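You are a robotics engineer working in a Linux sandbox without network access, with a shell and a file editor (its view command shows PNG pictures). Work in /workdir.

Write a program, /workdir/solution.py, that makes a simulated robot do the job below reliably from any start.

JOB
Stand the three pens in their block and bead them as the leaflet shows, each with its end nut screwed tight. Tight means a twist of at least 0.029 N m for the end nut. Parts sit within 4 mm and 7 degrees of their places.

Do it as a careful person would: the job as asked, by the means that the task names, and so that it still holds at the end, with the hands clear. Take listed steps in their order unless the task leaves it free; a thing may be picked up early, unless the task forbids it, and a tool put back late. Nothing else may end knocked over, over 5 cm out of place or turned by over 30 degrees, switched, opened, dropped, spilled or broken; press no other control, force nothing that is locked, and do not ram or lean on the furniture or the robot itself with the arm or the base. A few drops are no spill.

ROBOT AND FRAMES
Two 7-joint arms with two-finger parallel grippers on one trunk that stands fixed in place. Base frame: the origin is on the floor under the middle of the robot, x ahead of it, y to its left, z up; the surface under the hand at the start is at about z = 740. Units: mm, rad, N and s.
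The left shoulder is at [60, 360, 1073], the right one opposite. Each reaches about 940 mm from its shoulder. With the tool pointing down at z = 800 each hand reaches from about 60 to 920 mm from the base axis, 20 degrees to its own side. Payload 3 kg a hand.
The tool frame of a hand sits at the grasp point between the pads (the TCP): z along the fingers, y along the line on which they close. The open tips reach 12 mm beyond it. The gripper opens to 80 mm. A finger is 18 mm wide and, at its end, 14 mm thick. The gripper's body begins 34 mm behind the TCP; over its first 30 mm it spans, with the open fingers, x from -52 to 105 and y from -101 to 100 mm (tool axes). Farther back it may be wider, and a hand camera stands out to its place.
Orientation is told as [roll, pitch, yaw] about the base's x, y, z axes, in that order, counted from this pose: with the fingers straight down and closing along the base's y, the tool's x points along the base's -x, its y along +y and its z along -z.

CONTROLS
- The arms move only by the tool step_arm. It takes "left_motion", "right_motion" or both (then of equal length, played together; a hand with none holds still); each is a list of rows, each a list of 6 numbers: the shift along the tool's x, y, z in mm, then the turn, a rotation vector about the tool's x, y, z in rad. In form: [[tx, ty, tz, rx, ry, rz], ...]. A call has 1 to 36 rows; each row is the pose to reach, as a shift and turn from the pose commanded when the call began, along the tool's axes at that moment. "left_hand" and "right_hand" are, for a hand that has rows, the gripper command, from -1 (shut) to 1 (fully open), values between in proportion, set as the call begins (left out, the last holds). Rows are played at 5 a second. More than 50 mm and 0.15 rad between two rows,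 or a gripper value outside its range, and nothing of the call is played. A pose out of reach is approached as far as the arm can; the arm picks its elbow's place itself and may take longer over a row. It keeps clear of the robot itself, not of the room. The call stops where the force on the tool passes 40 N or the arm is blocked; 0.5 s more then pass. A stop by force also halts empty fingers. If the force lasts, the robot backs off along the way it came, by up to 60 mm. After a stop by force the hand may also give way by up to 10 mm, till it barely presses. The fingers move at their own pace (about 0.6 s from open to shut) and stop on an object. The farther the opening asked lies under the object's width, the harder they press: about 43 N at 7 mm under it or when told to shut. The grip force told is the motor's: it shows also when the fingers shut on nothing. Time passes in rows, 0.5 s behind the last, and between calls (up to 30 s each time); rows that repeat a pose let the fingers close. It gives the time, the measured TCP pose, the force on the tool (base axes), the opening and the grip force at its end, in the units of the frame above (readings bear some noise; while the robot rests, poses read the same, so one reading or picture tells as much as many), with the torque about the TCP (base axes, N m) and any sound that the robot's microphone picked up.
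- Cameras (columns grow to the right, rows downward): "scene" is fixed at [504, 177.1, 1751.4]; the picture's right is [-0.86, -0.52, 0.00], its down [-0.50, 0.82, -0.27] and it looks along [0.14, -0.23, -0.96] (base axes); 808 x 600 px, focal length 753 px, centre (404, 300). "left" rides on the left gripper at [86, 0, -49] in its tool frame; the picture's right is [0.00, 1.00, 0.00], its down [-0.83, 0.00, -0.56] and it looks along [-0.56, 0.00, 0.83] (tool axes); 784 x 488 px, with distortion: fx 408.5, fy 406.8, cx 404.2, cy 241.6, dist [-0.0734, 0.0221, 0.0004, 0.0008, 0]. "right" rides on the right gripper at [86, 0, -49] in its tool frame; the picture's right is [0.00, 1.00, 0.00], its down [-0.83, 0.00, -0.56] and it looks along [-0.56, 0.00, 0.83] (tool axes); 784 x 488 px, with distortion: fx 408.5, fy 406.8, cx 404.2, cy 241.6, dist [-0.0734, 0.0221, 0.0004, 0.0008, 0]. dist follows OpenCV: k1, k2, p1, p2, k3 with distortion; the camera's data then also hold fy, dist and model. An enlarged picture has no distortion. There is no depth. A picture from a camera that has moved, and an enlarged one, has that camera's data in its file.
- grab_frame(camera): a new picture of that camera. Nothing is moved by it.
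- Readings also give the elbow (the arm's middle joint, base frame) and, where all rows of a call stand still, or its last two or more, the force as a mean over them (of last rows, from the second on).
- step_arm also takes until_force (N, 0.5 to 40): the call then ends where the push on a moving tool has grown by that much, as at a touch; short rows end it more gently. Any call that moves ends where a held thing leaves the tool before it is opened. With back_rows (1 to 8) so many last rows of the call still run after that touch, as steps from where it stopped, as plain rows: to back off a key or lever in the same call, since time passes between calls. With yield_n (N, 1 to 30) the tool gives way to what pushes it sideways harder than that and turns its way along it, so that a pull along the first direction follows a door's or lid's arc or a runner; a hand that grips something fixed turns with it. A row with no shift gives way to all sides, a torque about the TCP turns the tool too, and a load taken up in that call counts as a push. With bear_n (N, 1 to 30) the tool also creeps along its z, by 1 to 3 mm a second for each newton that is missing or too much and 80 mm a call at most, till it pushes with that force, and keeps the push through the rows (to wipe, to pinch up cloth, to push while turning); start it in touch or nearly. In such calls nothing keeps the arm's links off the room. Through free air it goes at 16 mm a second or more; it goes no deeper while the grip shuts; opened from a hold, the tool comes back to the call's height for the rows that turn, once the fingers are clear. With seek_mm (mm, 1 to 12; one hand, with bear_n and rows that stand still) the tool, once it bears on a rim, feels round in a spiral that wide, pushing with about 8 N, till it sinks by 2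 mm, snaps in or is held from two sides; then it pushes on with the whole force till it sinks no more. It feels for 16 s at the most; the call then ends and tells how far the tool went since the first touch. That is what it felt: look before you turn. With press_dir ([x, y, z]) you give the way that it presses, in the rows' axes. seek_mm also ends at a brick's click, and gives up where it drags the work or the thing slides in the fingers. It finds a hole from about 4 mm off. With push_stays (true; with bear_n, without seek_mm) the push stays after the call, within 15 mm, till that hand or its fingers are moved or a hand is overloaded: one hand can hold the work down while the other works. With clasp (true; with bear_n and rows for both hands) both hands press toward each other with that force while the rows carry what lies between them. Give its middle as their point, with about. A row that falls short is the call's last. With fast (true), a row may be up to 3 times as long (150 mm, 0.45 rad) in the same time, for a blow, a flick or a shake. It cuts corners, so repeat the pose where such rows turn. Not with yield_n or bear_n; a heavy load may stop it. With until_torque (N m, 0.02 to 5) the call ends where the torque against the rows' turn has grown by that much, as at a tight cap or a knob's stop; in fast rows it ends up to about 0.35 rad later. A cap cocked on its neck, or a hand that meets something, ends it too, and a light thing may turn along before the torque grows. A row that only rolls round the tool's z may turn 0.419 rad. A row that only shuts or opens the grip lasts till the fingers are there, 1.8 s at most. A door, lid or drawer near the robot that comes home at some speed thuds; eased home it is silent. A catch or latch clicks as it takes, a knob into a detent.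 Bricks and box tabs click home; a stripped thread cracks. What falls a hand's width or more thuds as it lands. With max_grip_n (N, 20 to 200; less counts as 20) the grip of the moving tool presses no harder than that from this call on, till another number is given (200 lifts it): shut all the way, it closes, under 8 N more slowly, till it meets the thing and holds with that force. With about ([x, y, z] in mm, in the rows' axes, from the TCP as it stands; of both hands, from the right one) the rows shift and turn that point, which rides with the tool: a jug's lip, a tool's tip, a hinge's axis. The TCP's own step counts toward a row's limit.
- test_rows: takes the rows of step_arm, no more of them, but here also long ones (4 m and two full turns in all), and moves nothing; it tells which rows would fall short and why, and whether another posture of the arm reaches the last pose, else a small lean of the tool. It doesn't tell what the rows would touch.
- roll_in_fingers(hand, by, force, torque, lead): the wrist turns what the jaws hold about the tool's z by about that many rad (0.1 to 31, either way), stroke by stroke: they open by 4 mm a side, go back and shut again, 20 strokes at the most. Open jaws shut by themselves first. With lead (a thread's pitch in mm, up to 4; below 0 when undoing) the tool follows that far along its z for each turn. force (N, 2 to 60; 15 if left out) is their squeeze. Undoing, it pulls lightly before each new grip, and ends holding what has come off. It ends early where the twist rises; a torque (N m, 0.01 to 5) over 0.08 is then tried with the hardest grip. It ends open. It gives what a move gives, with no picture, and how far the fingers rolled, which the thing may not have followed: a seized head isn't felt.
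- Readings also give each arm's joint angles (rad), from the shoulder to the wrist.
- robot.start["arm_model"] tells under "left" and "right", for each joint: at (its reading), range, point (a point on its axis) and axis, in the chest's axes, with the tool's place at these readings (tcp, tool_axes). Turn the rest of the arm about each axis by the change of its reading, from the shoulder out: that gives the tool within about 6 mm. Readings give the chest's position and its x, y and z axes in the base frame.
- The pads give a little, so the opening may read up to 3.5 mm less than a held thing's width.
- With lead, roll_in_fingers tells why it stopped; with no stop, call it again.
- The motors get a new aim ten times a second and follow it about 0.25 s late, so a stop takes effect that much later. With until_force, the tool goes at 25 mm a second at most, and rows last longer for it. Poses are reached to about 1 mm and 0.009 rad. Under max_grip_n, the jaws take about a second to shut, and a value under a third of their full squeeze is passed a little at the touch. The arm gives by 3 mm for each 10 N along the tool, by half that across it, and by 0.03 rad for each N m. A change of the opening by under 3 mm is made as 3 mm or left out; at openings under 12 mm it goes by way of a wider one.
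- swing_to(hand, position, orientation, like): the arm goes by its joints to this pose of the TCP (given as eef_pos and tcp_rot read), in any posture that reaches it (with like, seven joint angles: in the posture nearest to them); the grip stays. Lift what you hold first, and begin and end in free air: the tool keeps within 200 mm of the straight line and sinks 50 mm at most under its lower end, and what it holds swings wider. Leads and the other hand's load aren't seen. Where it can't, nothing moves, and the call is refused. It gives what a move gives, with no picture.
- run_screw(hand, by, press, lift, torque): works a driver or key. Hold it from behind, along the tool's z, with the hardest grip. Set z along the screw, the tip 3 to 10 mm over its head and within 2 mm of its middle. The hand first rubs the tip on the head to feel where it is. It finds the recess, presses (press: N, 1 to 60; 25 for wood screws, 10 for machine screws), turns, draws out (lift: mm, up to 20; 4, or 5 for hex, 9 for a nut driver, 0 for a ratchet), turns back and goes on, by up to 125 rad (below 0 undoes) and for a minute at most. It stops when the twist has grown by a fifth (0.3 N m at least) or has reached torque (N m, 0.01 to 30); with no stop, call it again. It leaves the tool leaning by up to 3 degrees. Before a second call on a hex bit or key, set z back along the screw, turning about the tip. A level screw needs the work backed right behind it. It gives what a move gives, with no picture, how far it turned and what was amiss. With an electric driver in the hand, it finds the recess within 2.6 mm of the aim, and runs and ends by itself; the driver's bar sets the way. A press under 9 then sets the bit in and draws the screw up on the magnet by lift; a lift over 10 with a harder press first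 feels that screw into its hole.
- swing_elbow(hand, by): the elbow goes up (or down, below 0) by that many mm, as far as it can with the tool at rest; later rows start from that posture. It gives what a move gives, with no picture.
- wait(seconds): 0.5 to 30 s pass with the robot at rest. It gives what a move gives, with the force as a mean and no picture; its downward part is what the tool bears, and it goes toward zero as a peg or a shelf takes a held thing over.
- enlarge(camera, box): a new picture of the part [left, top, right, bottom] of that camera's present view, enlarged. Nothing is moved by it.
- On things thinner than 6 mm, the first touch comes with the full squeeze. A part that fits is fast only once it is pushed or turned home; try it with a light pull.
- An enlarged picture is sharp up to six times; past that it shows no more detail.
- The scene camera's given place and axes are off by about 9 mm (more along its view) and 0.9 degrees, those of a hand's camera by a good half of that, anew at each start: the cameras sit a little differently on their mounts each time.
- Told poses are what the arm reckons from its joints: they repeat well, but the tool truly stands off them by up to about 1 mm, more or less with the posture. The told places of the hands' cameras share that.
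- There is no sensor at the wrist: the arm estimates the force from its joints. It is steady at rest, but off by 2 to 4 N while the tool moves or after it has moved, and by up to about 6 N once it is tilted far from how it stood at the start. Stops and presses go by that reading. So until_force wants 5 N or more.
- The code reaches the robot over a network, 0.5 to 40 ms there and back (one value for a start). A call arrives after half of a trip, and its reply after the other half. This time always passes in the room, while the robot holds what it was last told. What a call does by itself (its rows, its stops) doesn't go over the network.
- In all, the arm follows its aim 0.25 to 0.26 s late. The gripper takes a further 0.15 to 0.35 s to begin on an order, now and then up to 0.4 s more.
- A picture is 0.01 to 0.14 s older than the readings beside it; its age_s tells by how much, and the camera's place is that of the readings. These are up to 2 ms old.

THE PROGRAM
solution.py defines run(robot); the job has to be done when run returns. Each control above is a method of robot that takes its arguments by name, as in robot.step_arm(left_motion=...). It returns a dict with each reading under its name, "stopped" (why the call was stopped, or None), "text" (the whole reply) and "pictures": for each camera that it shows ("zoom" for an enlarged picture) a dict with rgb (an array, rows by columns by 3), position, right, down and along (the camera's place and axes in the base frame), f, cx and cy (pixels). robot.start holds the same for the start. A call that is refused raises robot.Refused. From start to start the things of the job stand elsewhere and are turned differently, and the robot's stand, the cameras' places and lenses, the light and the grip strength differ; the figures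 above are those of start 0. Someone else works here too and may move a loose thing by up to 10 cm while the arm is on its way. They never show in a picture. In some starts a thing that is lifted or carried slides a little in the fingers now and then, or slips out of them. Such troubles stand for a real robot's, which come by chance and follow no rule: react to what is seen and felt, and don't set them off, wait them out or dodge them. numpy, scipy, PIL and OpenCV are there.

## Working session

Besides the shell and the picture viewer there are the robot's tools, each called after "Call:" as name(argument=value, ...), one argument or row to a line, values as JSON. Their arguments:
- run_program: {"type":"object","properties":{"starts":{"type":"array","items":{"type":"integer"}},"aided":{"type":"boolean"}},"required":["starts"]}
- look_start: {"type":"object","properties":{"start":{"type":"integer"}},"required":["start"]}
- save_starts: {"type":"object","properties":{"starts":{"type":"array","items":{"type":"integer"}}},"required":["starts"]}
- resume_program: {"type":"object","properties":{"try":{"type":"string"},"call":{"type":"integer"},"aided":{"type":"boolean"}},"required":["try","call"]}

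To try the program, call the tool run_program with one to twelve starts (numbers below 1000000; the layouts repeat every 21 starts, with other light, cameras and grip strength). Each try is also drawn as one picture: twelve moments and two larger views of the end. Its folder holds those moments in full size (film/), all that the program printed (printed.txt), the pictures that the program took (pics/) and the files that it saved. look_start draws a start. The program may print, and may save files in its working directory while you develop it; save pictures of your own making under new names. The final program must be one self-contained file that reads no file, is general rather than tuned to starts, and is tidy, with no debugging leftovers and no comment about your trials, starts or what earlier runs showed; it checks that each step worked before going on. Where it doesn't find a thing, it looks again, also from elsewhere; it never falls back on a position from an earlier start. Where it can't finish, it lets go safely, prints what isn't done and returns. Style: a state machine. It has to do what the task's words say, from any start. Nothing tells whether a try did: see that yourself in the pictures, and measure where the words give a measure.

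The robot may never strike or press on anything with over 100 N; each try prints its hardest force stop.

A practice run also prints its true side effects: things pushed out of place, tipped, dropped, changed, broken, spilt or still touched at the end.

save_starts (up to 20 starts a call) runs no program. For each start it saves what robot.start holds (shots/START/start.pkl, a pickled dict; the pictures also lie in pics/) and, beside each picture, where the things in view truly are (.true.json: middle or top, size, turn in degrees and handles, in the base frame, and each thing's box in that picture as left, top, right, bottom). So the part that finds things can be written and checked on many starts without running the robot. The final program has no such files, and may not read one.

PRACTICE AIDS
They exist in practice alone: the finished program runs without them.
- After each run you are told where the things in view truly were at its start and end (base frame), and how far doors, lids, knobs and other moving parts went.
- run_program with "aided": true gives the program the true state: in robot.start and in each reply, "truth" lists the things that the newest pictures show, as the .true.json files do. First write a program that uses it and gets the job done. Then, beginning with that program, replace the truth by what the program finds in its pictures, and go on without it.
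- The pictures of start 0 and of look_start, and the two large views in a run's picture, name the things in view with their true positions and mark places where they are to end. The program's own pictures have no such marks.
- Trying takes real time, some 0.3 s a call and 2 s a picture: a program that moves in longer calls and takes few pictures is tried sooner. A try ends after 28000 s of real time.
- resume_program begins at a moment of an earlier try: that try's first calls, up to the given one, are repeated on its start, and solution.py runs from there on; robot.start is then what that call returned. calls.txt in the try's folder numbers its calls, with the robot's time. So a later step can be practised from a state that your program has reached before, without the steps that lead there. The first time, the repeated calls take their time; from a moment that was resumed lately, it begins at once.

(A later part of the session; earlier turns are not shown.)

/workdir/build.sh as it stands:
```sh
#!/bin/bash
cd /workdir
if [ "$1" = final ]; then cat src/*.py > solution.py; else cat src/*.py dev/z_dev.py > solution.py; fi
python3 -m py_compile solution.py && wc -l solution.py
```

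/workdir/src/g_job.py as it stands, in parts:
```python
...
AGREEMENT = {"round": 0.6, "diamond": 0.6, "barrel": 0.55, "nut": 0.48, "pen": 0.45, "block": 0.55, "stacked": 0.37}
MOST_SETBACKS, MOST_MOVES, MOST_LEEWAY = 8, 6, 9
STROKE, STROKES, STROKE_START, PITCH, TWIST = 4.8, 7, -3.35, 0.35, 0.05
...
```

```bash
cd /workdir && cat src/a_base.py src/b_arm.py
```

```text
"""Stands three pens in their block, beads them as the leaflet shows and screws their end nuts tight.

Lengths are in mm in the robot's base frame. Azimuths and tilts are in degrees, other angles in rad.
"""
import copy
import itertools

import cv2
import numpy as np
from scipy.spatial.transform import Rotation

UP = np.array([0.0, 0.0, 1.0])
TABLE = 740.0


class Setback(Exception):
    """A step did not work out; the state machine looks again and retries."""


class OutOfSight(Setback):
    """No hand can bring its camera to look at a place."""


# ---------------------------------------------------------------------------------------------- geometry

def norm(v):
    return np.linalg.norm(v, axis=-1)


def unit(v):
    return v / norm(v)[..., None]


def turn(vector):
    """Rotation matrix of a rotation vector."""
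    return cv2.Rodrigues(np.asarray(vector, float))[0]


def turn_between(first, second):
    """Rotation vector from one orientation to another, in the axes of the first."""
    return Rotation.from_matrix(first.T @ second).as_rotvec()


def heading(azimuth):
    return np.array([np.cos(np.radians(azimuth)), np.sin(np.radians(azimuth)), 0.0])


def azimuth_of(v):
    return np.degrees(np.arctan2(v[1], v[0]))


def wrapped(degrees):
    return (degrees + 180) % 360 - 180


def at_height(point, z):
    return np.array([point[0], point[1], z])


def tool(azimuth, tilt=0.0):
    """Tool axes with the camera's side toward the azimuth and the fingers leaning that way by the tilt."""
    return turn(UP * np.radians(azimuth)) @ turn([0, -np.radians(tilt), 0]) @ np.diag([1.0, -1.0, -1.0])


def attitude(R):
    """The azimuth and tilt of tool axes."""
    return azimuth_of(R[:, 1]) + 90, np.degrees(np.arctan2(R[2, 0], -R[2, 2]))


def distance_to_line(points, start, end):
    """Distances from points to a stretch of line."""
    share = np.clip((points - start) @ (end - start) / (norm(end - start) ** 2 + 1e-9), 0, 1)
    return norm(points - start - share[..., None] * (end - start))


def spin(axis, angles):
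    """Stack of rotation matrices about the y (1) or z (2) axis."""
    i, j = (axis + 1) % 3, (axis + 2) % 3
    out = np.zeros((len(angles), 3, 3))
    out[:, axis, axis] = 1
    out[:, i, i] = out[:, j, j] = np.cos(angles)
    out[:, j, i], out[:, i, j] = np.sin(angles), -np.sin(angles)
    return out


# -------------------------------------------------------------------------------------------------- arms

LEVEL = tool(180)                                   # the orientation that reads as [0, 0, 0]
UPPER_ARM = np.array([82.5, 0.0, 316.0])            # link vectors: shoulder to elbow, elbow to wrist, wrist to TCP
FOREARM = np.array([-82.5, 0.0, 384.0])
WRIST_TO_TCP = np.array([-88.0, 0.0, 207.0])
CAMERA_PLACE = np.array([86.0, 0.0, -49.0])         # nominal camera mount in the tool frame
CAMERA_AXES = unit(np.array([[0, 1, 0], [-0.827, 0, -0.562], [-0.562, 0, 0.827]])).T
MOUNT_SPREAD = np.array([6, 6, 10, 0.015, 0.015, 0.015, 0.005])
SAFE_Z, SWING_Z = 935.0, 1020.0                     # TCP heights for straight moves and for swings over the pens


class Arm:
    """One arm: its latest readings, its postures and its moves."""

    def __init__(self, robot, side):
        model = robot.start["arm_model"][side]
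        self.robot, self.side = robot, side
        self.sign = 1 if side == "left" else -1
        self.limits = np.array(model["range"])
        self.shoulder = np.add(robot.start["chest position"], model["point"][0])
        self.home = np.array([480.0, self.sign * 480.0, 1050.0])
        self.mount = np.zeros(7)                    # true camera against the told one: shift, turn and focal length
        self.gains = np.ones(3)                     # its camera's colour balance
        self.calibrated = False
        self.load = None                            # the Grasp with which it carries something
        self.shunned = []                           # poses that it failed to get to
        self.read(robot.start)

    def read(self, reply):
        self.p = np.array(reply[self.side + "_eef_pos"])
        self.R = Rotation.from_euler("xyz", reply[self.side + "_tcp_rot"]).as_matrix() @ LEVEL
        self.joints = np.array(reply[self.side + "_joint angles"])
        self.width = reply[self.side + "_gripper_width"]
        return reply

    def postures(self, p, R):
        """All postures for a tool pose: rows of seven joint angles, the elbow and the wrist."""
        q7 = np.linspace(*self.limits[6], 160)
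        r6 = R @ spin(2, self.sign * q7)
        wrist = p - r6 @ WRIST_TO_TCP
        span = wrist - self.shoulder
        upper, fore = norm(UPPER_ARM), norm(FOREARM)
        cosine = (norm(span) ** 2 - upper ** 2 - fore ** 2) / (2 * upper * fore)
        q4 = np.arccos(UPPER_ARM @ FOREARM / upper / fore) + np.arccos(np.clip(cosine, -1, 1))
        span4 = spin(1, -q4) @ UPPER_ARM + FOREARM
        span6 = np.einsum("nji,nj->ni", r6, span)
        ratio = span4[:, 2] / np.hypot(span6[:, 0], span6[:, 2])
        solvable = (np.abs(cosine) < 1) & (np.abs(ratio) < 1)
        found = []
        for flip in (1, -1):
            q6 = np.arctan2(-span6[:, 0], span6[:, 2]) + flip * np.arccos(np.clip(ratio, -1, 1))
            q6 = (q6 + np.pi / 2) % (2 * np.pi) - np.pi / 2
            span5 = np.einsum("nij,nj->ni", spin(1, q6), span6)
            q5 = np.arctan2(-span5[:, 1] * span4[:, 0], span5[:, 0] * span4[:, 0])
            r3 = r6 @ spin(1, -q6) @ spin(2, -q5) @ spin(1, -q4)
            for lean in (1, -1):
                q1 = np.arctan2(lean * r3[:, 1, 2], lean * r3[:, 0, 2])
                q2 = lean * np.arccos(np.clip(r3[:, 2, 2], -1, 1))
                q3 = np.arctan2(lean * r3[:, 2, 1], -lean * r3[:, 2, 0])
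                mirror = -self.sign
                found.append(np.c_[mirror * q1, q2, mirror * q3, q4, mirror * q5, q6, q7,
                                   self.shoulder + r3 @ UPPER_ARM, wrist][solvable])
        return np.vstack(found)

    def posture(self, p, R, near=None):
        """The easiest posture for a tool pose (or the one nearest to a given one) and its strain, or None."""
        rows = self.postures(p, R)
        room = np.minimum(rows[:, :7] - self.limits[:, 0], self.limits[:, 1] - rows[:, :7])
        room[:, 3] = np.minimum(room[:, 3], rows[:, 3] - 0.56)
        usable = (room.min(axis=1) > 0.08) & (rows[:, 9] > self.shoulder[2] - 30)
        usable &= (np.abs(rows[:, 4]) < 1.9) | (R[2, 2] > -0.5)        # the wrist flips over only for a level hand
        if not usable.any():
            return None, np.inf
        rows, room = rows[usable], room[usable]
        strain = rows[:, 2] ** 2 + 0.3 * rows[:, 4] ** 2 + (0.1 / room).sum(axis=1)
        best = np.argmin(strain if near is None else norm(rows[:, :7] - near[:7]))
        return rows[best], strain[best]

    def links(self, p, R, posture):
        """The middle lines of the arm's thick parts, from the hand's flange to the elbow."""
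        axes = R @ turn([0, 0, self.sign * posture[6]]) @ turn([0, -posture[5], 0])
        wrist, along, bulge = posture[10:13], axes[:, 2], -self.sign * 75 * axes[:, 1]
        flange = p - WRIST_TO_TCP[2] * R[:, 2]
        return [(p - 150 * R[:, 2], flange), (flange, wrist), (wrist, wrist - FOREARM[2] * along),
                (wrist, wrist + bulge), (wrist + bulge, wrist - 250 * along)]

    def play(self, rows, opening=None, **options):
        options[self.side + "_motion"] = np.asarray(rows, float).tolist()
        if opening is not None:
            options[self.side + "_hand"] = float(np.clip(opening / 40 - 1, -1, 1))
        return self.read(self.robot.step_arm(**options))["stopped"]

    def move(self, p, R=None, pace=40.0, rest=0, **options):
        """Straight move to a pose, at so many mm a row. Returns why it was stopped, or None."""
        while True:
            way = np.r_[self.R.T @ (p - self.p), np.zeros(3) if R is None else turn_between(self.R, R)]
            count = int(max(norm(way[:3]) / pace, norm(way[3:]) / 0.14)) + 1
            shares = np.r_[np.arange(1, count + 1) / count, np.ones(rest)]
            stopped = self.play(np.outer(shares[:36], way), **options)
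            if stopped or len(shares) <= 36:
                return stopped

    def is_at(self, p, R):
        return norm(self.p - p) < 4 and norm(turn_between(self.R, R)) < 0.04

    def go(self, p, R=None, **options):
        """A move through free air, which has to arrive."""
        R = self.R if R is None else R
        stopped = self.move(p, R, **options)
        if not stopped and not self.is_at(p, R):
            stopped = self.move(p, R, rest=2)
        if stopped or not self.is_at(p, R):
            self.shunned += [] if stopped and self.load else [(p, R)]
            raise Setback(f"the {self.side} arm did not get to {np.round(p)}: {stopped or 'it fell short'}")

    def settle(self, p):
        """Takes out what is left of the position error."""
        for tolerance in (0.3, 0.5, 0.9):
            if norm(self.p - p) > tolerance:
                self.go(p, rest=1)

    def grip(self, opening, **options):
        if abs(self.width - opening) > 3:
            self.play(np.zeros((2, 6)), opening, **options)

    def roll(self, angle):
        """Turns the tool about its own z."""
        count = int(abs(angle) / 0.41) + 1
        if self.play(np.outer(np.arange(1, count + 1) / count, [0, 0, 0, 0, 0, angle])):
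            raise Setback(f"the {self.side} wrist was stopped in its turn")

    def aloft(self, p, R, back=0):
        """A position at swinging height where the elbow is well bent: over p or nearer to the shoulder."""
        for nearer in range(back, back + 200, 15):
            high = at_height(p - nearer * heading(azimuth_of(p - self.shoulder)), max(p[2], SWING_Z))
            posture = self.posture(high, R)[0]
            if posture is not None and posture[3] > 1.1:
                return high
        return at_height(p, max(p[2], SWING_Z))

    def swing(self, p, R):
        """Goes to a pose by the joints. Returns False where the robot finds no way."""
        posture = self.posture(p, R)[0]
        if posture is None:
            return False
        angles = Rotation.from_matrix(R @ LEVEL.T).as_euler("xyz")
        try:
            reply = self.read(self.robot.swing_to(hand=self.side, position=p.tolist(), orientation=angles.tolist(),
                                                  like=posture[:7].tolist()))
        except self.robot.Refused:
            return False
        if reply["stopped"]:
            raise Setback(f"the {self.side} arm was stopped in its swing: {reply['stopped']}")
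        return True

    def rise(self):
        if self.p[2] < SAFE_Z - 2:
            self.go(at_height(self.p, SAFE_Z))

    def travel(self, p, R):
        """Goes up, swings by the joints and comes down on a pose."""
        goal = self.posture(p, R)[0]
        if goal is None:
            raise Setback(f"the {self.side} arm can't reach {np.round(p)}")
        self.rise()
        if np.abs(goal[:7] - self.joints).max() > 0.7:
            if self.p[2] < SWING_Z - 5:
                self.go(self.aloft(self.p, self.R))
            if not any(self.swing(self.aloft(p, R, back), R) for back in (0, 70)):
                halfway = np.array([560.0, self.sign * 200.0, SWING_Z + 30])
                self.swing(halfway, self.R)
                if not any(self.swing(place, R) for place in (halfway, self.home)):
                    raise Setback(f"the {self.side} arm finds no way to {np.round(p)}")
                self.swing(self.aloft(p, R, 30), R)
        if p[2] < SAFE_Z and norm(self.p[:2] - p[:2]) + 100 * norm(turn_between(self.R, R)) > 6:
            self.go(at_height(p, SAFE_Z), R)
        self.go(p, R, rest=1)

    def courses(self, p, R):
        """Lists of poses that lead to a pose, turning on the way, last or first, the way the wrist has room for."""
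        start, goal = at_height(self.p, p[2]), self.posture(p, R)[0]
        (azimuth, tilt), (last_azimuth, last_tilt) = attitude(self.R), attitude(R)
        about = azimuth_of(p - self.shoulder) - azimuth_of(start - self.shoulder)
        about += 0 if goal is None else self.sign * np.degrees(goal[6] - self.joints[6])
        about += wrapped(last_azimuth - azimuth - about)
        shares = np.linspace(0, 1, int(abs(about) / 70) + 2)
        turns = [tool(azimuth + share * about, tilt + share * (last_tilt - tilt)) for share in shares]
        yield [(start + share * (p - start), Q) for share, Q in zip(shares, turns)]
        yield [(start, turns[0])] + [(p, Q) for Q in turns]
        yield [(start, Q) for Q in turns] + [(p, R)]

    def park(self):
        if norm(self.p - self.home) > 20:
            self.travel(self.home, LEVEL)

    def aim(self, target, R, distance):
        """TCP position from which the camera looks straight at a target."""
        return target - R @ (CAMERA_PLACE + distance * CAMERA_AXES[:, 2])

    def look(self, points=None, margin=12.0):
        """An undistorted picture: the whole view, or enlarged around some points."""
        size = np.array(self.robot.start["pictures"][self.side]["rgb"].shape[1::-1])
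        low, high = np.zeros(2), size
        if points is not None:
            lens = self.robot.start["pictures"][self.side]
            seen = (np.atleast_2d(points) - self.p - self.R @ (CAMERA_PLACE + CAMERA_AXES @ self.mount[:3]))
            seen = seen @ self.R @ CAMERA_AXES @ turn(self.mount[3:6])
            depth = np.maximum(seen[:, 2:], 20)
            slope = seen[:, :2] / depth
            slope *= 1 + lens["dist"][0] * np.minimum(norm(slope)[:, None], 1.2) ** 2
            corners = np.r_[slope - margin / depth, slope + margin / depth] * lens["f"] + [lens["cx"], lens["cy"]]
            half = size / 2 * np.clip((np.ptp(corners, axis=0) / size).max(), 1 / 6, 1)
            middle = np.clip((corners.min(axis=0) + corners.max(axis=0)) / 2, half, size - half)
            low, high = middle - half, middle + half
        reply = self.robot.enlarge(camera=self.side, box=[int(v) for v in (*low, *high)])
        return View(reply["pictures"]["zoom"], self)

    def stereo(self, p, R, baseline, points, margin=12.0):
        """Two pictures of some points, from both sides of a pose."""
        views = []
        for side in (-1, 1):
            if norm(self.p - p - side * baseline * R[:, 1]) > 3:
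                self.go(p + side * baseline * R[:, 1], R, rest=1)
            views.append(self.look(points, margin))
        return views
```

```bash
cd /workdir && cat dev/z_dev.py && cat dev/exp.py && cat dev/lg.py dev/ed.py
```

```text
# ======================= development harness (not part of the final program)
import pickle as _pk, time as _time, traceback as _tb
np.set_printoptions(precision=1, suppress=True, linewidth=200)
_LOG = open('dev_log.txt', 'w'); _S = dict(t=0.0, n=0, truth={}, pics=[])
def _log(*a):
    print(f"[{_S['n']} {_S['t']:.0f}s]", *a, file=_LOG); _LOG.flush()
class _Robot:
    def __init__(s, r): s.r = r; s.start = r.start; s.Refused = r.Refused
    def __getattr__(s, k):
        f = getattr(s.r, k)
        def call(**kw):
            _S['n'] += 1
            try: r = f(**kw)
            except s.Refused as e: _log('  REFUSED', k, e, np.array(kw.get('position', 0))); raise
            _S['t'] = r.get('time', _S['t']); _S['text'] = r['text']
            for l in r['text'].split('\n'):
                if 'out of reach' in l or 'slid' in l or 'slip' in l: _log('  NOTE', l[:220])
            if r.get('stopped'): _log('  STOP', k, str(r['stopped']).replace('the force on the tool changed by as much as was asked; the commanded pose now lies on the row', 'until_force')[:150].split("'s line")[0], np.array(r['left_eef_pos' if 'left_motion' in kw else 'right_eef_pos']))
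            for l in r['text'].split('\n'):
                if 'sound' in l.lower() or 'heard' in l.lower(): _log('  SOUND', l[:150])
            if 'seek_mm' in kw: _log('  seek', [l for l in r['text'].split('\n') if not l.startswith(('left_', 'right_', 'chest', 'time'))], np.array(r['left_eef_pos']))
            if _S.get('verbose') and k == 'step_arm': _log('  at', *[np.array(r[a + b]) for a in ('left', 'right') for b in ('_eef_pos', '_ft_force')])
            if kw.get('max_grip_n'): _log('  grip', r[('left' if 'left_motion' in kw else 'right') + '_gripper_width']) if kw['max_grip_n'] > 20 else 0
            if k == 'roll_in_fingers': _log('  roll', r.get('fingers rolled'), r.get('strokes'), np.array(r['right_eef_pos']))
            if r.get('truth'): _S['truth'] = r['truth']
            return r
        return call
def _near(p):
    T = _S['truth']
    if not T: return ''
    t = min(T, key=lambda t: norm(np.subtract(t['centre'], p)))
    return f"| {t['name']} err {p - t['centre']} tilt {t['tilt']}"
_locate, _recognise, _fit, _look = locate, recognise, fit, Arm.look
def locate(shape, views, p, *a):
    q, R, g = _locate(shape, views, p, *a); m = q + R @ shape.middle
    _log('  locate', len(views), m, 'moved', q - p, 'axis', (R[:, 2] * 100), 'agree %.2f' % g, _near(m)); return q, R, g
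def recognise(kind, views, p):
    q, R, g = _recognise(kind, views, p)
    _log('  recognise', kind, q, 'moved', q - p, 'axis', R[:, 2] * 100, 'agree %.2f' % g, _near(q)); return q, R, g
def fit(shape, views, p, R, *a, **k):
    q, Q, g = _fit(shape, views, p, R, *a, **k)
    if shape in (SHAPES['block'], SHAPES['board']): _log('  fit', len(views), q, 'moved', q - p, 'az %.1f share %.2f' % (azimuth_of(Q[:, 0]), g), views[0].arm.mount * [1, 1, 1, 1e3, 1e3, 1e3, 1e3] if k else '')
    return q, Q, g
_ba = Job.board_agreement
def _ba2(self, arm):
    g = _ba(self, arm); _log('  board %.2f' % g); return g
Job.board_agreement = _ba2
def _look2(self, *a):
    v = _look(self, *a); _S['pics'].append(dict(n=_S['n'], side=self.side, p=v.p, R=v.R, told=v.told, f=v.told_f, centre=v.centre, opening=v.opening, mount=self.mount.copy(), gains=self.gains.copy())); return v
Arm.look = _look2
_move = Arm.move
def _move2(self, p, R=None, *a, **k):
    p0 = self.p; s = _move(self, p, R, *a, **k)
    if not s and norm(self.p - p) > 3: _log('  off', self.side, p, 'by', self.p - p, 'way', p - p0, k, 'q4 %.2f' % self.joints[3], [l for l in _S['text'].split('\n') if l.startswith(self.side + '_ft_force')])
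    return s
Arm.move = _move2
import os as _os, gzip as _gz
class _P(_pk.Pickler):
    def persistent_id(s, o):
        if isinstance(o, type) and globals().get(o.__name__) is o and o.__name__ in ('Job', 'Arm', 'Table', 'Thing', 'Part', 'Pen', 'Grasp'): return o.__name__
        if isinstance(o, _Robot): return 'robot'
        if isinstance(o, View): return 'view'
class _U(_pk.Unpickler):
    def persistent_load(s, k): return _S['robot'] if k == 'robot' else None if k == 'view' else globals()[k]
def _dump(job, name):
    _os.makedirs('states', exist_ok=True)
    st = job.robot.start; small = {k: st[k] for k in ('arm_model', 'chest position')}
    small['pictures'] = {k: dict(v, rgb=np.zeros(v['rgb'].shape[:2] + (0,))) for k, v in st['pictures'].items()}
    with _gz.open('states/%d_%s.pkl' % (_S['n'], name), 'wb', 1) as fh: _P(fh).dump((job, small))
def _wrap(name):
    f = getattr(Job, name)
    def g(self):
        if name not in ('find_fixtures', 'find_pens', 'find_parts', 'calibrate'): _dump(self, name)
        t0 = _time.process_time(); gr = self.grasp
        if name == 'fetch': _S['verbose'] = bool(gr.hold_down)
        if _S.get('until') and _S['n'] > _S['until']: raise RuntimeError('enough')
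        _log(name, f"{gr.thing} {gr.arm.side} {gr.p} {np.array(attitude(gr.R))} off {gr.offset}" if name in ('fetch', 'thread', 'insert', 'set_down') else '')
        try: return f(self)
        except (Setback, self.robot.Refused) as e: _log('SETBACK', str(e)[:200]); raise
        finally:
            if _time.process_time() - t0 > 8: _log('  cpu %.0f' % (_time.process_time() - t0))
            if _time.process_time() > 1200: raise RuntimeError('too slow')
            _pk.dump(_S['pics'], open('pics.pkl', 'wb'))
            if name == 'find_parts':
                T = self.table
                _pk.dump(dict(things=[(t.p, t.R, t.placed) for t in [T.block, T.board, T.cradle] + T.pens + T.parts], inside=T.inside, leaflet=T.leaflet), open('table%d.pkl' % self.setbacks, 'wb'))
    g.__name__ = name; setattr(Job, name, g)
for _n in 'survey find_fixtures calibrate find_pens find_parts choose fetch lift set_down insert thread hold_pen tighten check_all recover finish'.split(): _wrap(_n)
def _resume(robot, path):
    _S['robot'] = rb = _Robot(robot); job, small = _U(_gz.open(path)).load()
    rb.start = dict(robot.start); rb.start.update(small); base = _os.path.basename(path)[:-4].split('_', 1)
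    for a in job.arms: a.read(robot.start)
    _S['n'] = int(base[0]); job.setbacks = MOST_SETBACKS - 2
    if job.grasp: vars(job.grasp).setdefault('hold_down', None)
    fresh = Job(rb)
    for t in [job.table.block] + job.table.pens + job.table.parts: vars(t).setdefault('fumbles', 0); vars(t).setdefault('leeway', 0); vars(t).setdefault('stuck', False)
    for new, old in ((fresh, job), (fresh.table, job.table), (fresh.left, job.left), (fresh.right, job.right)):
        for k, v in vars(new).items():
            if not hasattr(old, k): setattr(old, k, v)
    return job, getattr(job, base[1])
def run(robot):
    try:
        if robot.start['time'] < 1: job = Job(_Robot(robot)); job.run(job.survey)
        else:
            w = open('/workdir/dev/resume.txt').read().split() + ['0']
            job, state = _resume(robot, w[0])
            if w[1] == 'exp': exec(open('/workdir/dev/exp.py').read(), dict(globals(), job=job))
            else: _S['until'] = int(w[1]); job.run(state)
    except Exception: _log(_tb.format_exc()); print(_tb.format_exc()[-150:])
_S['verbose']=False
L,Rr=job.left,job.right
T=job.table; part=job.grasp.thing
def tr(tag):
    Rr.look(Rr.p,60)
    f=[l for l in _S['text'].split('\n')]
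    _log(tag,Rr.p,'w',Rr.width,[(t['name'][:4],t['centre'],t['tilt']) for t in _S['truth'] if t['name'][:4] in('blue','pink','bead') and 'pen' not in t['name']])
def ft(): return [l for l in _S['text'].split('\n') if l.startswith(('right_ft','right_torque'))]
L.park()
Rr.grip(28); p0=Rr.p.copy(); Rr.go(p0+40*UP)
pegs=T.board.p+PEGS@T.board.R.T; peg=pegs[norm((pegs-part.p)[:,:2]).argmin()]
rad=azimuth_of(part.p-peg); _log('radial',rad)
R=tool(rad+270); _log('y',R[:,1]*100)
Rr.go(p0+40*UP,R); Rr.move(p0-4*UP,R,until_force=7,pace=3); _log(ft()); Rr.grip(0,max_grip_n=200); tr('gripped')
side=np.sign(R[:,1]@heading(rad))
for k in range(7):
    s=Rr.play([[0,0,0,-side*0.025*i,0,0] for i in (1,2,2)],about=[0,side*22.7,12],bear_n=12); _log(s,ft())
    tr('roll %d'%(k+1))
Rr.move(Rr.p+8*UP,pace=2,rest=1); _log(ft()); tr('up')
#!/usr/bin/env python3
import sys,re,glob
# lg.py run_start from to [regex]
d=glob.glob('/workdir/runs/'+sys.argv[1].replace('_','_start'))[0]
lo,hi=int(sys.argv[2]),int(sys.argv[3]); rx=sys.argv[4] if len(sys.argv)>4 else ''
on=False
for l in open(d+'/dev_log.txt'):
    m=re.match(r'\[(\d+) ',l)
    if m: on=lo<=int(m[1])<=hi
    if on and re.search(rx,l):
        l=re.sub(r'\s+',' ',l).replace('[ ','[').replace(' ]',']').replace('-0. ','0 ').replace('. ',' ').replace('.]',']').replace('axis [0 0 100]','up').replace(' bead','').replace('moved','mv').replace('agree ','').replace('locate','loc').replace('recognise','rec').replace(' tilt',' t')
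        print(l[:int(sys.argv[5]) if len(sys.argv)>5 else 200])
def sub(p,a,b,n=1):
    s=open(p).read(); assert s.count(a)>=1,(p,a); open(p,'w').write(s.replace(a,b) if n==0 else s.replace(a,b,n))
def between(p,start,end,new):
    s=open(p).read(); a=s.index(start); b=s.index(end,a+1) if end else len(s); open(p,'w').write(s[:a]+new+s[b:])
A,B,C,D,E,F,G=['/workdir/src/'+n+'.py' for n in 'a_base b_arm c_view d_shapes e_survey f_table g_job'.split()]; Z='/workdir/dev/z_dev.py'
```

```bash
cd /workdir && cat src/c_view.py src/d_shapes.py src/e_survey.py
```

```text
# ---------------------------------------------------------------------------------------------- pictures

class View:
    """A picture together with the pose of the hand that took it."""

    def __init__(self, picture, arm):
        self.arm, self.rgb, self.told_f = arm, picture["rgb"], picture["f"]
        self.centre = np.array([picture["cx"], picture["cy"]]) - 0.5
        self.size = np.array(self.rgb.shape[1::-1])
        self.told = Rotation.from_matrix(np.c_[picture["right"], picture["down"], picture["along"]]).as_matrix()
        self.p, self.R, self.opening = arm.p, self.told @ CAMERA_AXES.T, arm.width
        self.images, self.fields = {}, {}

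    @property
    def f(self):
        return self.told_f * (1 + self.arm.mount[6])

    @property
    def axes(self):
        return self.told @ turn(self.arm.mount[3:6])

    @property
    def eye(self):
        return self.p + self.R @ CAMERA_PLACE + self.told @ self.arm.mount[:3]

    def project(self, points):
        seen = (points - self.eye) @ self.axes
        return seen[..., :2] / np.maximum(seen[..., 2:], 5) * self.f + self.centre

    def onto(self, pixels, z):
        """Where the rays of pixels meet the height z."""
        rays = np.insert((pixels - self.centre) / self.f, 2, 1, axis=-1) @ self.axes.T
        return self.eye + rays * ((z - self.eye[2]) / rays[..., 2:])

    def scale(self, point):
        """Pixels per mm at a point."""
        return self.f / np.maximum((point - self.eye) @ self.axes[:, 2], 5)

    def shows(self, points):
        """Which points lie inside the picture and not behind the hand's own fingers."""
        pixels = self.project(points)
        free = ((pixels > 4) & (pixels < self.size - 4)).all(axis=-1)
        eye, local = (self.eye - self.p) @ self.R, (points - self.p) @ self.R
        for x in (11.0, 0.0, -11.0):
            share = (x - eye[0]) / np.minimum(local[..., :1] - eye[0], -1e-6)
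            cross = eye + share * (local - eye)
            beside = np.abs(cross[..., 1]) - self.opening / 2
            free &= ~((share[..., 0] < 1) & (cross[..., 2] < 15) & (beside > -3) & (beside < 23 - 0.5 * cross[..., 2]))
        return free

    def colours(self, points):
        """The balanced colours in which points show."""
        return sample(self.rgb, self.project(points)) * np.float32(self.arm.gains)

    def image(self, blur):
        """The picture on a scale of even noise, blurred by about so many pixels."""
        blur = 2 ** (round(2 * np.log2(max(blur, 0.7))) / 2)
        if blur not in self.images:
            self.images[blur] = cv2.GaussianBlur(np.sqrt(self.rgb + np.float32(4)), (0, 0), blur)
        return self.images[blur]

    def edge_field(self, blur):
        """Per pixel, the doubled angle of the edge there as a vector of length 0 (no edge) to 1."""
        blur = 2 ** (round(2 * np.log2(max(blur, 0.7))) / 2)
        if blur not in self.fields:
            dx, dy = (cv2.Sobel(self.image(blur), cv2.CV_32F, k, 1 - k) for k in (1, 0))
            xx, yy, xy = (cv2.transform(a * b, np.ones((1, 3))) for a, b in ((dx, dx), (dy, dy), (dx, dy)))
            floor = 6 * np.median((xx + yy)[::4, ::4]) + 0.5 / blur ** 2
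            self.fields[blur] = np.float32(np.dstack([xx - yy, 2 * xy]) / (xx + yy + floor)[..., None])
        return self.fields[blur]


def sample(image, pixels):
    """Values of an image at an array of pixel positions."""
    count = pixels.size // 2
    flat = np.zeros((count // 1024 + 1, 1024, 2), np.float32)
    flat.reshape(-1, 2)[:count] = pixels.reshape(-1, 2)
    values = cv2.remap(image, flat, None, cv2.INTER_LINEAR, borderMode=cv2.BORDER_REPLICATE)
    return values.reshape((-1,) + image.shape[2:])[:count].reshape(pixels.shape[:-1] + image.shape[2:])


# ------------------------------------------------------------------------------------------------ shapes

def lathe(profile, count=24):
    """Points of a solid of revolution about z, from (radius, height) pairs."""
    angles = np.arange(count) * 2 * np.pi / count
    return np.vstack([np.c_[r * np.cos(angles), r * np.sin(angles), np.full(count, z)] for r, z in profile])


def cuboid(x, y, z):
    return np.array(list(itertools.product(x, y, z)), float)


class Shape:
    """Convex solids, whose outlines show, and rims: circles that show from the side (+z or -z) they face."""

    def __init__(self, solids, rims=(), step=1.0):
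        self.solids, self.rims, self.step = solids, rims, step
        self.corners = cuboid(*zip(np.vstack(solids).min(axis=0), np.vstack(solids).max(axis=0)))
        self.middle = self.corners.mean(axis=0)

    def outline(self, view, p, R):
        """Points on the edges that the view should show, and their outward normals in the picture."""
        facing = unit(view.eye - p) @ R[:, 2]
        points, normals = [], []
        for piece in self.solids + [rim for rim, side in self.rims if side * facing > 0.3]:
            placed = piece @ R.T + p
            pixels = view.project(placed)
            start = cv2.convexHull(pixels.astype(np.float32), returnPoints=False).ravel()
            end = np.roll(start, -1)
            edge = pixels[end] - pixels[start]
            length = norm(edge) / view.scale((placed[start] + placed[end]) / 2) + 1e-6
            total = np.cumsum(length)
            along = np.arange(self.step / 2, total[-1], self.step)
            i = np.searchsorted(total, along)
            share = ((total[i] - along) / length[i])[:, None]
            points.append(placed[start[i]] * share + placed[end[i]] * (1 - share))
            normals.append(unit(np.c_[edge[i, 1], -edge[i, 0]]))
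        points, normals = np.vstack(points), np.vstack(normals)
        shown = view.shows(points)
        return points[shown], normals[shown]


def find_edges(view, points, normals, reach, tint=None):
    """Offsets (mm) along the normals to the strongest edges; with a tint, to where that tint ends."""
    scale = view.scale(points)
    offsets = np.linspace(-reach, reach, 21)
    image = view.image(np.median(scale) * reach / 8)
    line = sample(image, view.project(points)[:, None] + offsets[:, None] * (normals * scale[:, None])[:, None])
    change = line[:, 2:] - line[:, :-2]
    strength = norm(change) if tint is None else np.maximum(-change @ tint, 1e-6)
    best = np.clip((strength * (1 - 0.4 * (offsets[1:-1] / reach) ** 2)).argmax(axis=1), 1, 17)
    before, peak, after = (strength[np.arange(len(best)), best + k] for k in (-1, 0, 1))
    fine = np.clip((before - after) / (2 * np.minimum(before - 2 * peak + after, -1e-6)), -1, 1)
    return (best + fine - 9) * reach / 10


def fit(shape, views, p, R, spread, reaches, tint=None, calibrate=False):
    """Moves a shape till its outline lies on the pictures' edges.

    The spread tells how far the pose may be off: three shifts and three turns, in base axes. With calibrate, the
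    camera's mount is fitted too. Returns the pose and the share of the outline that found an edge.
    """
    arm = views[0].arm
    spread = np.r_[spread, MOUNT_SPREAD * calibrate] + 1e-6
    moved = np.r_[np.zeros(6), arm.mount * calibrate]
    for reach in reaches:
        middle, slopes, offsets = p + R @ shape.middle, [np.zeros((0, 13))], [np.zeros(0)]
        for view in views:
            points, normals = shape.outline(view, p, R)
            if len(points):
                rays = (points - view.eye) @ view.axes
                radial = (normals * rays[:, :2]).sum(axis=1)
                across = np.c_[normals, -radial / rays[:, 2]]
                outward = across @ view.axes.T
                slopes.append(np.c_[outward, np.cross(points - middle, outward), -across, -np.cross(rays, across),
                                    radial])
                offsets.append(find_edges(view, points, normals, reach, tint if reach > 1.5 else None))
        slopes, offsets = np.vstack(slopes), np.concatenate(offsets)
        step = np.zeros(13)
        for width in (reach, reach / 2, reach / 4, reach / 6):
            weight = 1 / (1 + ((offsets - slopes @ step) / width) ** 2) ** 2 / (0.1 + reach ** 2 / 4)
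            step = np.linalg.solve(slopes.T @ (slopes * weight[:, None]) + np.diag(spread ** -2),
                                   slopes.T @ (weight * offsets) - moved / spread ** 2)
        moved += step
        R = turn(step[3:6]) @ R
        p = middle + step[:3] - R @ shape.middle
        if calibrate:
            arm.mount = moved[6:].copy()
    return p, R, (np.abs(offsets - slopes @ step) < reach / 3).sum() / max(len(offsets), 20)


def match(shape, views, p, turns, span, step):
    """Tries each orientation at all shifts within a span along x, y and z; each view may be off by a step.

    Returns the best place and orientation, and how well the outline agrees with the edges there (0 to 1).
    """
    counts = np.ceil(np.divide(span, step)).astype(int)
    shifts = (np.indices(2 * counts + 1).reshape(3, -1).T - counts) * np.divide(span, np.maximum(counts, 1))
    middle, layers = p + turns[0] @ shape.middle, []
    for view in views:
        pitch = view.scale(middle) * step
        cells = (view.project(middle + shifts) - view.project(middle)) / pitch
        low = np.floor(cells.min(axis=0)) - 1
        lattice = np.indices(np.int32(np.ceil(cells.max(axis=0)) - low + 2)).T + low
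        layers.append((view, view.edge_field(pitch / 2), lattice * pitch, cells - low))
    best = (-np.inf, p, turns[0], 0.0)
    for R in turns:
        totals, count = np.zeros(len(shifts)), 0
        for view, field, moves, cells in layers:
            points, normals = shape.outline(view, middle - R @ shape.middle, R)
            if len(points):
                doubled = np.float32(np.c_[normals[:, 0] ** 2 - normals[:, 1] ** 2, 2 * normals.prod(axis=1)])
                edges = sample(field, np.float32(view.project(points)) + np.float32(moves[:, :, None]))
                scores = edges.reshape(*moves.shape[:2], -1) @ doubled.ravel()
                totals += sample(0.1 * scores + 0.9 * cv2.dilate(scores, np.ones((3, 3))), cells)
                count += len(points)
        if totals.max() - 0.3 * count > best[0]:
            place = middle + shifts[totals.argmax()] - R @ shape.middle
            best = (totals.max() - 0.3 * count, place, R, totals.max() / max(count, 20))
    return best[1:]


def locate(shape, views, p, turns, span, spread):
    """The pose of a shape that lies within a span of p in one of some orientations, and its agreement."""
    p, R, _ = match(shape, views, p, turns, span, shape.step)
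    p, R, _ = fit(shape, views, p, R, spread, np.geomspace(1.5 * shape.step, 0.3 * shape.step + 0.2, 5))
    return p, R, match(shape, views, p, [R], (0, 0, 0), max(0.4, 0.4 * shape.step))[2]


def pointing(axis):
    """An orientation whose z is the given axis."""
    pivot = np.cross(UP, axis)
    return turn(unit(pivot + [1e-9, 0, 0]) * np.arctan2(norm(pivot), axis[2]))


def bead_shape(half_profile):
    rims = [(lathe([(r, side * z)]), side) for r, z in ((2.8, 10), (1.7, 8.9)) for side in (1, -1)]
    return Shape([lathe([(r, side * z) for r, z in half_profile for side in (1, -1)])], rims, 0.8)


def slab_shape(x, y, z, rims=()):
    """A wooden slab with eased edges, standing on its origin."""
    return Shape([np.vstack([cuboid((-x, x), (-y, y), (0.9, z - 0.5)),
                             cuboid((-x, x), (0.6 - y, y - 0.6), (0.4, z))])], rims, 3.0)


def rod(start):
    return lathe([(1.0, start), (1.0, PEN_LENGTH - 0.6), (0.5, PEN_LENGTH)], 12)


HOLE_PITCH, BLOCK_SIZE, BOARD_SIZE = 70.0, np.array([210.0, 64.0, 46.0]), np.array([195.6, 151.6, 8.0])
PEGS, PEG_TOP = cuboid((-72, -24, 24, 72), (-50, 0, 50), (0,)), 17.5
CRADLE_SIZE = np.array([156.0, 96.0, 8.0])
PEN_LENGTH, BARREL_END, PEN_SEAT, HOLE_DEPTH = 148.0, 82.0, 8.0, 38.0
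SEATS = (92.0, 112.0, 132.0, 151.0)                 # from the pen's tip to the middles of its beads and its nut
SHAPES = {
    "block": slab_shape(105, 32, 46, [(lathe([(5.8, 46)]) + [k * HOLE_PITCH, 0, 0], 1) for k in (-1, 0, 1)]),
    "board": slab_shape(*BOARD_SIZE / [2, 2, 1]),
    "round": bead_shape([(10.8, 0), (10.56, 2.2), (9.9, 4.25), (8.9, 6.1), (7.5, 7.7), (5.7, 9), (3.3, 10)]),
    "diamond": bead_shape([(11.2, 1.4), (4.5, 10)]),
    "barrel": bead_shape([(8.7, 0), (8.2, 7.7), (6.5, 10)]),
    "nut": Shape([lathe([(5.8, -8), (6.5, -7.3), (6.5, 1.4), (5.3, 5.5), (2.8, 7.4), (0.3, 8)])],
                 [(lathe([(2.8, -8)]), -1)], 0.5),
    "pen": Shape([lathe([(0.6, -1), (4.6, 11), (5.5, 18), (5.5, BARREL_END)]), rod(BARREL_END)],
                 [(lathe([(5.5, BARREL_END)]), 1)], 1.5),
    "collar": Shape([lathe([(5.5, BARREL_END - 4), (5.5, BARREL_END)], 48), lathe([(1, BARREL_END), (1, 104)], 12)],
                    [(lathe([(5.5, BARREL_END)], 48), 1)], 0.5),
}

LEANS = [turn(lean) for lean in sorted(cuboid(range(-4, 5), range(-4, 5), (0,)) * 0.015, key=norm)[:57]]


def resting_turns(kind):
    """The orientations other than upright in which a bead or nut can lie."""
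    if kind == "nut":
        return [pointing(heading(a)) for a in range(0, 360, 10)]
    index = np.arange(8, 330)
    heights = 1 - index / 330
    return [pointing(heading(137.508 * i) * np.sqrt(1 - z * z) + z * UP) for i, z in zip(index, heights)]


def recognise(kind, views, p):
    """The pose of a bead or nut near a place, however it lies, and its agreement."""
    shape, turns = SHAPES[kind], resting_turns(kind)
    p, R, _ = match(shape, views, p, [np.eye(3)] + turns[::1 if kind == "nut" else 9], (11, 11, 8), shape.step)
    p, R, _ = match(shape, views, p, [np.eye(3)] + turns, (1.2, 1.2, 1.6), 0.45)
    swivel = [0, 0, 0] if R[2, 2] > 0.99 else [0, 0, 0.2] if kind == "nut" else [0.1, 0.1, 0.1]
    return locate(shape, views, p, [R], (0, 0, 0), [1, 1, 2] + swivel)



# ------------------------------------------------------------------------------------- the table from above

CELL = 2.0
GRID = np.stack(np.meshgrid(np.arange(480, 1060, CELL), np.arange(-600, 600, CELL), indexing="ij"), axis=-1)
TABLE_COLOUR = np.array([126.0, 141.0, 155.0])
COLOURS = {                                         # ranges of hue, saturation and value under even light
    "red": (345, 12, 0.5, 1, 40, 999), "orange": (13, 36, 0.62, 1, 105, 999), "yellow": (42, 70, 0.55, 1, 60, 999),
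    "green": (90, 160, 0.3, 1, 30, 999), "teal": (165, 198, 0.45, 1, 40, 999), "blue": (205, 238, 0.48, 1, 50, 999),
    "purple": (242, 295, 0.3, 1, 35, 999), "pink": (305, 352, 0.22, 0.62, 70, 999), "black": (0, 360, 0, 0.5, 0, 55),
    "white": (0, 360, 0, 0.16, 135, 999), "pale": (0, 360, 0, 0.22, 45, 999), "dark": (0, 360, 0, 1, 0, 60),
    "wood": (5, 48, 0.25, 1, 0, 999), "dark wood": (0, 45, 0.2, 0.62, 30, 112),
    "light wood": (22, 48, 0.25, 0.62, 95, 999), "table": (185, 225, 0.08, 0.35, 50, 215),
}


def balance(views):
    """Gains for red, green and blue that give the table its usual colour."""
    points = np.insert(GRID[60:200:6, 120:480:6], 2, TABLE, axis=-1)
    seen = np.vstack([sample(view.rgb, view.project(points))[view.shows(points)] for view in views]).astype(float)
    blueness = (seen[:, 2] - seen[:, 0]) / (seen.sum(axis=1) + 1)
    return TABLE_COLOUR / np.median(seen[np.abs(blueness - np.percentile(blueness, 70)) < 0.03], axis=0)


def coloured(rgb, colour):
    """Which pixels of a balanced picture have a colour."""
    hsv = cv2.cvtColor(rgb.reshape(-1, 1, 3).astype(np.float32), cv2.COLOR_RGB2HSV).reshape(rgb.shape)
    first, last, dullest, purest, darkest, brightest = COLOURS[colour]
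    hue = (hsv[..., 0] - first) % 360 <= (last - first) % 360.001
    return hue & (hsv[..., 1] >= dullest) & (hsv[..., 1] <= purest) & (hsv[..., 2] >= darkest) & (hsv[..., 2] <= brightest)


def has_colour(views, centre, colour):
    """Whether most of a small patch around a point shows in a colour."""
    patch = centre + cuboid(*[(-3, -1, 1, 3)] * 3)
    wanted = {"white": "pale", "black": "dark"}.get(colour, colour)      # allows for shade and reflections
    return colour == "steel" or np.mean([coloured(view.colours(patch), wanted) for view in views]) > 0.4


def cell_of(point):
    return tuple(np.clip(np.round((point[:2] - GRID[0, 0]) / CELL).astype(int), 0, np.array(GRID.shape[:2]) - 1))


def depth_in(mask):
    """Per cell, the distance to the nearest one outside a mask."""
    return cv2.distanceTransform(np.pad(np.uint8(mask), 1), cv2.DIST_L2, 5)[1:-1, 1:-1] * CELL


def main_hull(mask, least):
    """The convex hull of the largest patch in a mask, leaving out what is narrower than least."""
    size = int(least / CELL) | 1
    opened = cv2.morphologyEx(np.uint8(mask), cv2.MORPH_OPEN, np.ones((size, size)))
    count, labels, stats, _ = cv2.connectedComponentsWithStats(opened)
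    hull = np.zeros_like(opened)
    if count > 1:
        patch = cv2.findNonZero(np.uint8(labels == 1 + stats[1:, cv2.CC_STAT_AREA].argmax()))
        cv2.fillConvexPoly(hull, cv2.convexHull(patch), 1)
    return hull > 0


class Chart:
    """Several views laid over each other on a level grid at some height; the nearer ones count more."""

    def __init__(self, views, z):
        points = np.insert(GRID, 2, z, axis=-1)
        self.layers = [view.colours(points) for view in views]
        weights = np.float32([view.shows(points) * (300 / norm(points - view.eye)) ** 4 for view in views])
        self.weights = weights / (weights.sum(axis=0) + 1e-6)
        self.seen = self.weights.sum(axis=0)

    def share(self, *colours):
        """Per cell, the share of the views that show it in one of some colours."""
        return sum(weight * coloured(layer, colour)
                   for weight, layer in zip(self.weights, self.layers) for colour in colours)


def find_bar(share, length, width, rim, step=5):
    """Centre, azimuth and score of the best rectangle with none of the colour in a rim around it."""
    reach = int((np.hypot(length, width) / 2 + rim) / CELL) + 1
    offsets = np.stack(np.mgrid[-reach:reach + 1, -reach:reach + 1], axis=-1) * CELL
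    best = (None, 0.0, -np.inf)
    for azimuth in range(-90, 90, step):
        outside = (np.abs(offsets @ turn(UP * np.radians(azimuth))[:2, :2]) - [length / 2, width / 2]).max(axis=-1)
        inner, outer = outside < 0, (outside > CELL) & (outside < CELL + rim)
        scores = cv2.filter2D(share, -1, inner / inner.sum() - outer / outer.sum(), borderType=cv2.BORDER_CONSTANT)
        if scores.max() > best[2]:
            best = (GRID.reshape(-1, 2)[scores.argmax()], azimuth, scores.max())
    return best


def find_spots(share, radius, least):
    """Centres of the patches of about a radius, the clearest first."""
    reach = int(2.4 * radius / CELL) + 1
    distance = np.hypot(*np.mgrid[-reach:reach + 1, -reach:reach + 1]) * CELL
    inner, outer = distance < radius, (distance > 1.8 * radius) & (distance < 2.4 * radius)
    scores = cv2.filter2D(share, -1, inner / inner.sum() - 1.5 * outer / outer.sum())
    spots = []
    while scores.max() > least and len(spots) < 9:
        spots.append(GRID.reshape(-1, 2)[scores.argmax()])
        scores[norm(GRID - spots[-1]) < 16] = 0
    return spots
```

```bash
cd /workdir && sed -i 's/^MOST_SETBACKS, MOST_MOVES, MOST_LEEWAY = 8,/MOST_SETBACKS, MOST_MOVES, MOST_LEEWAY = 12,/' src/g_job.py && ./build.sh && rm -rf /tmp/src_034 && cp -r src /tmp/src_034 && df -h /workdir | tail -1
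```

```text
1857 solution.py
/dev/vda        252G  5.7G   76G   7% /
```

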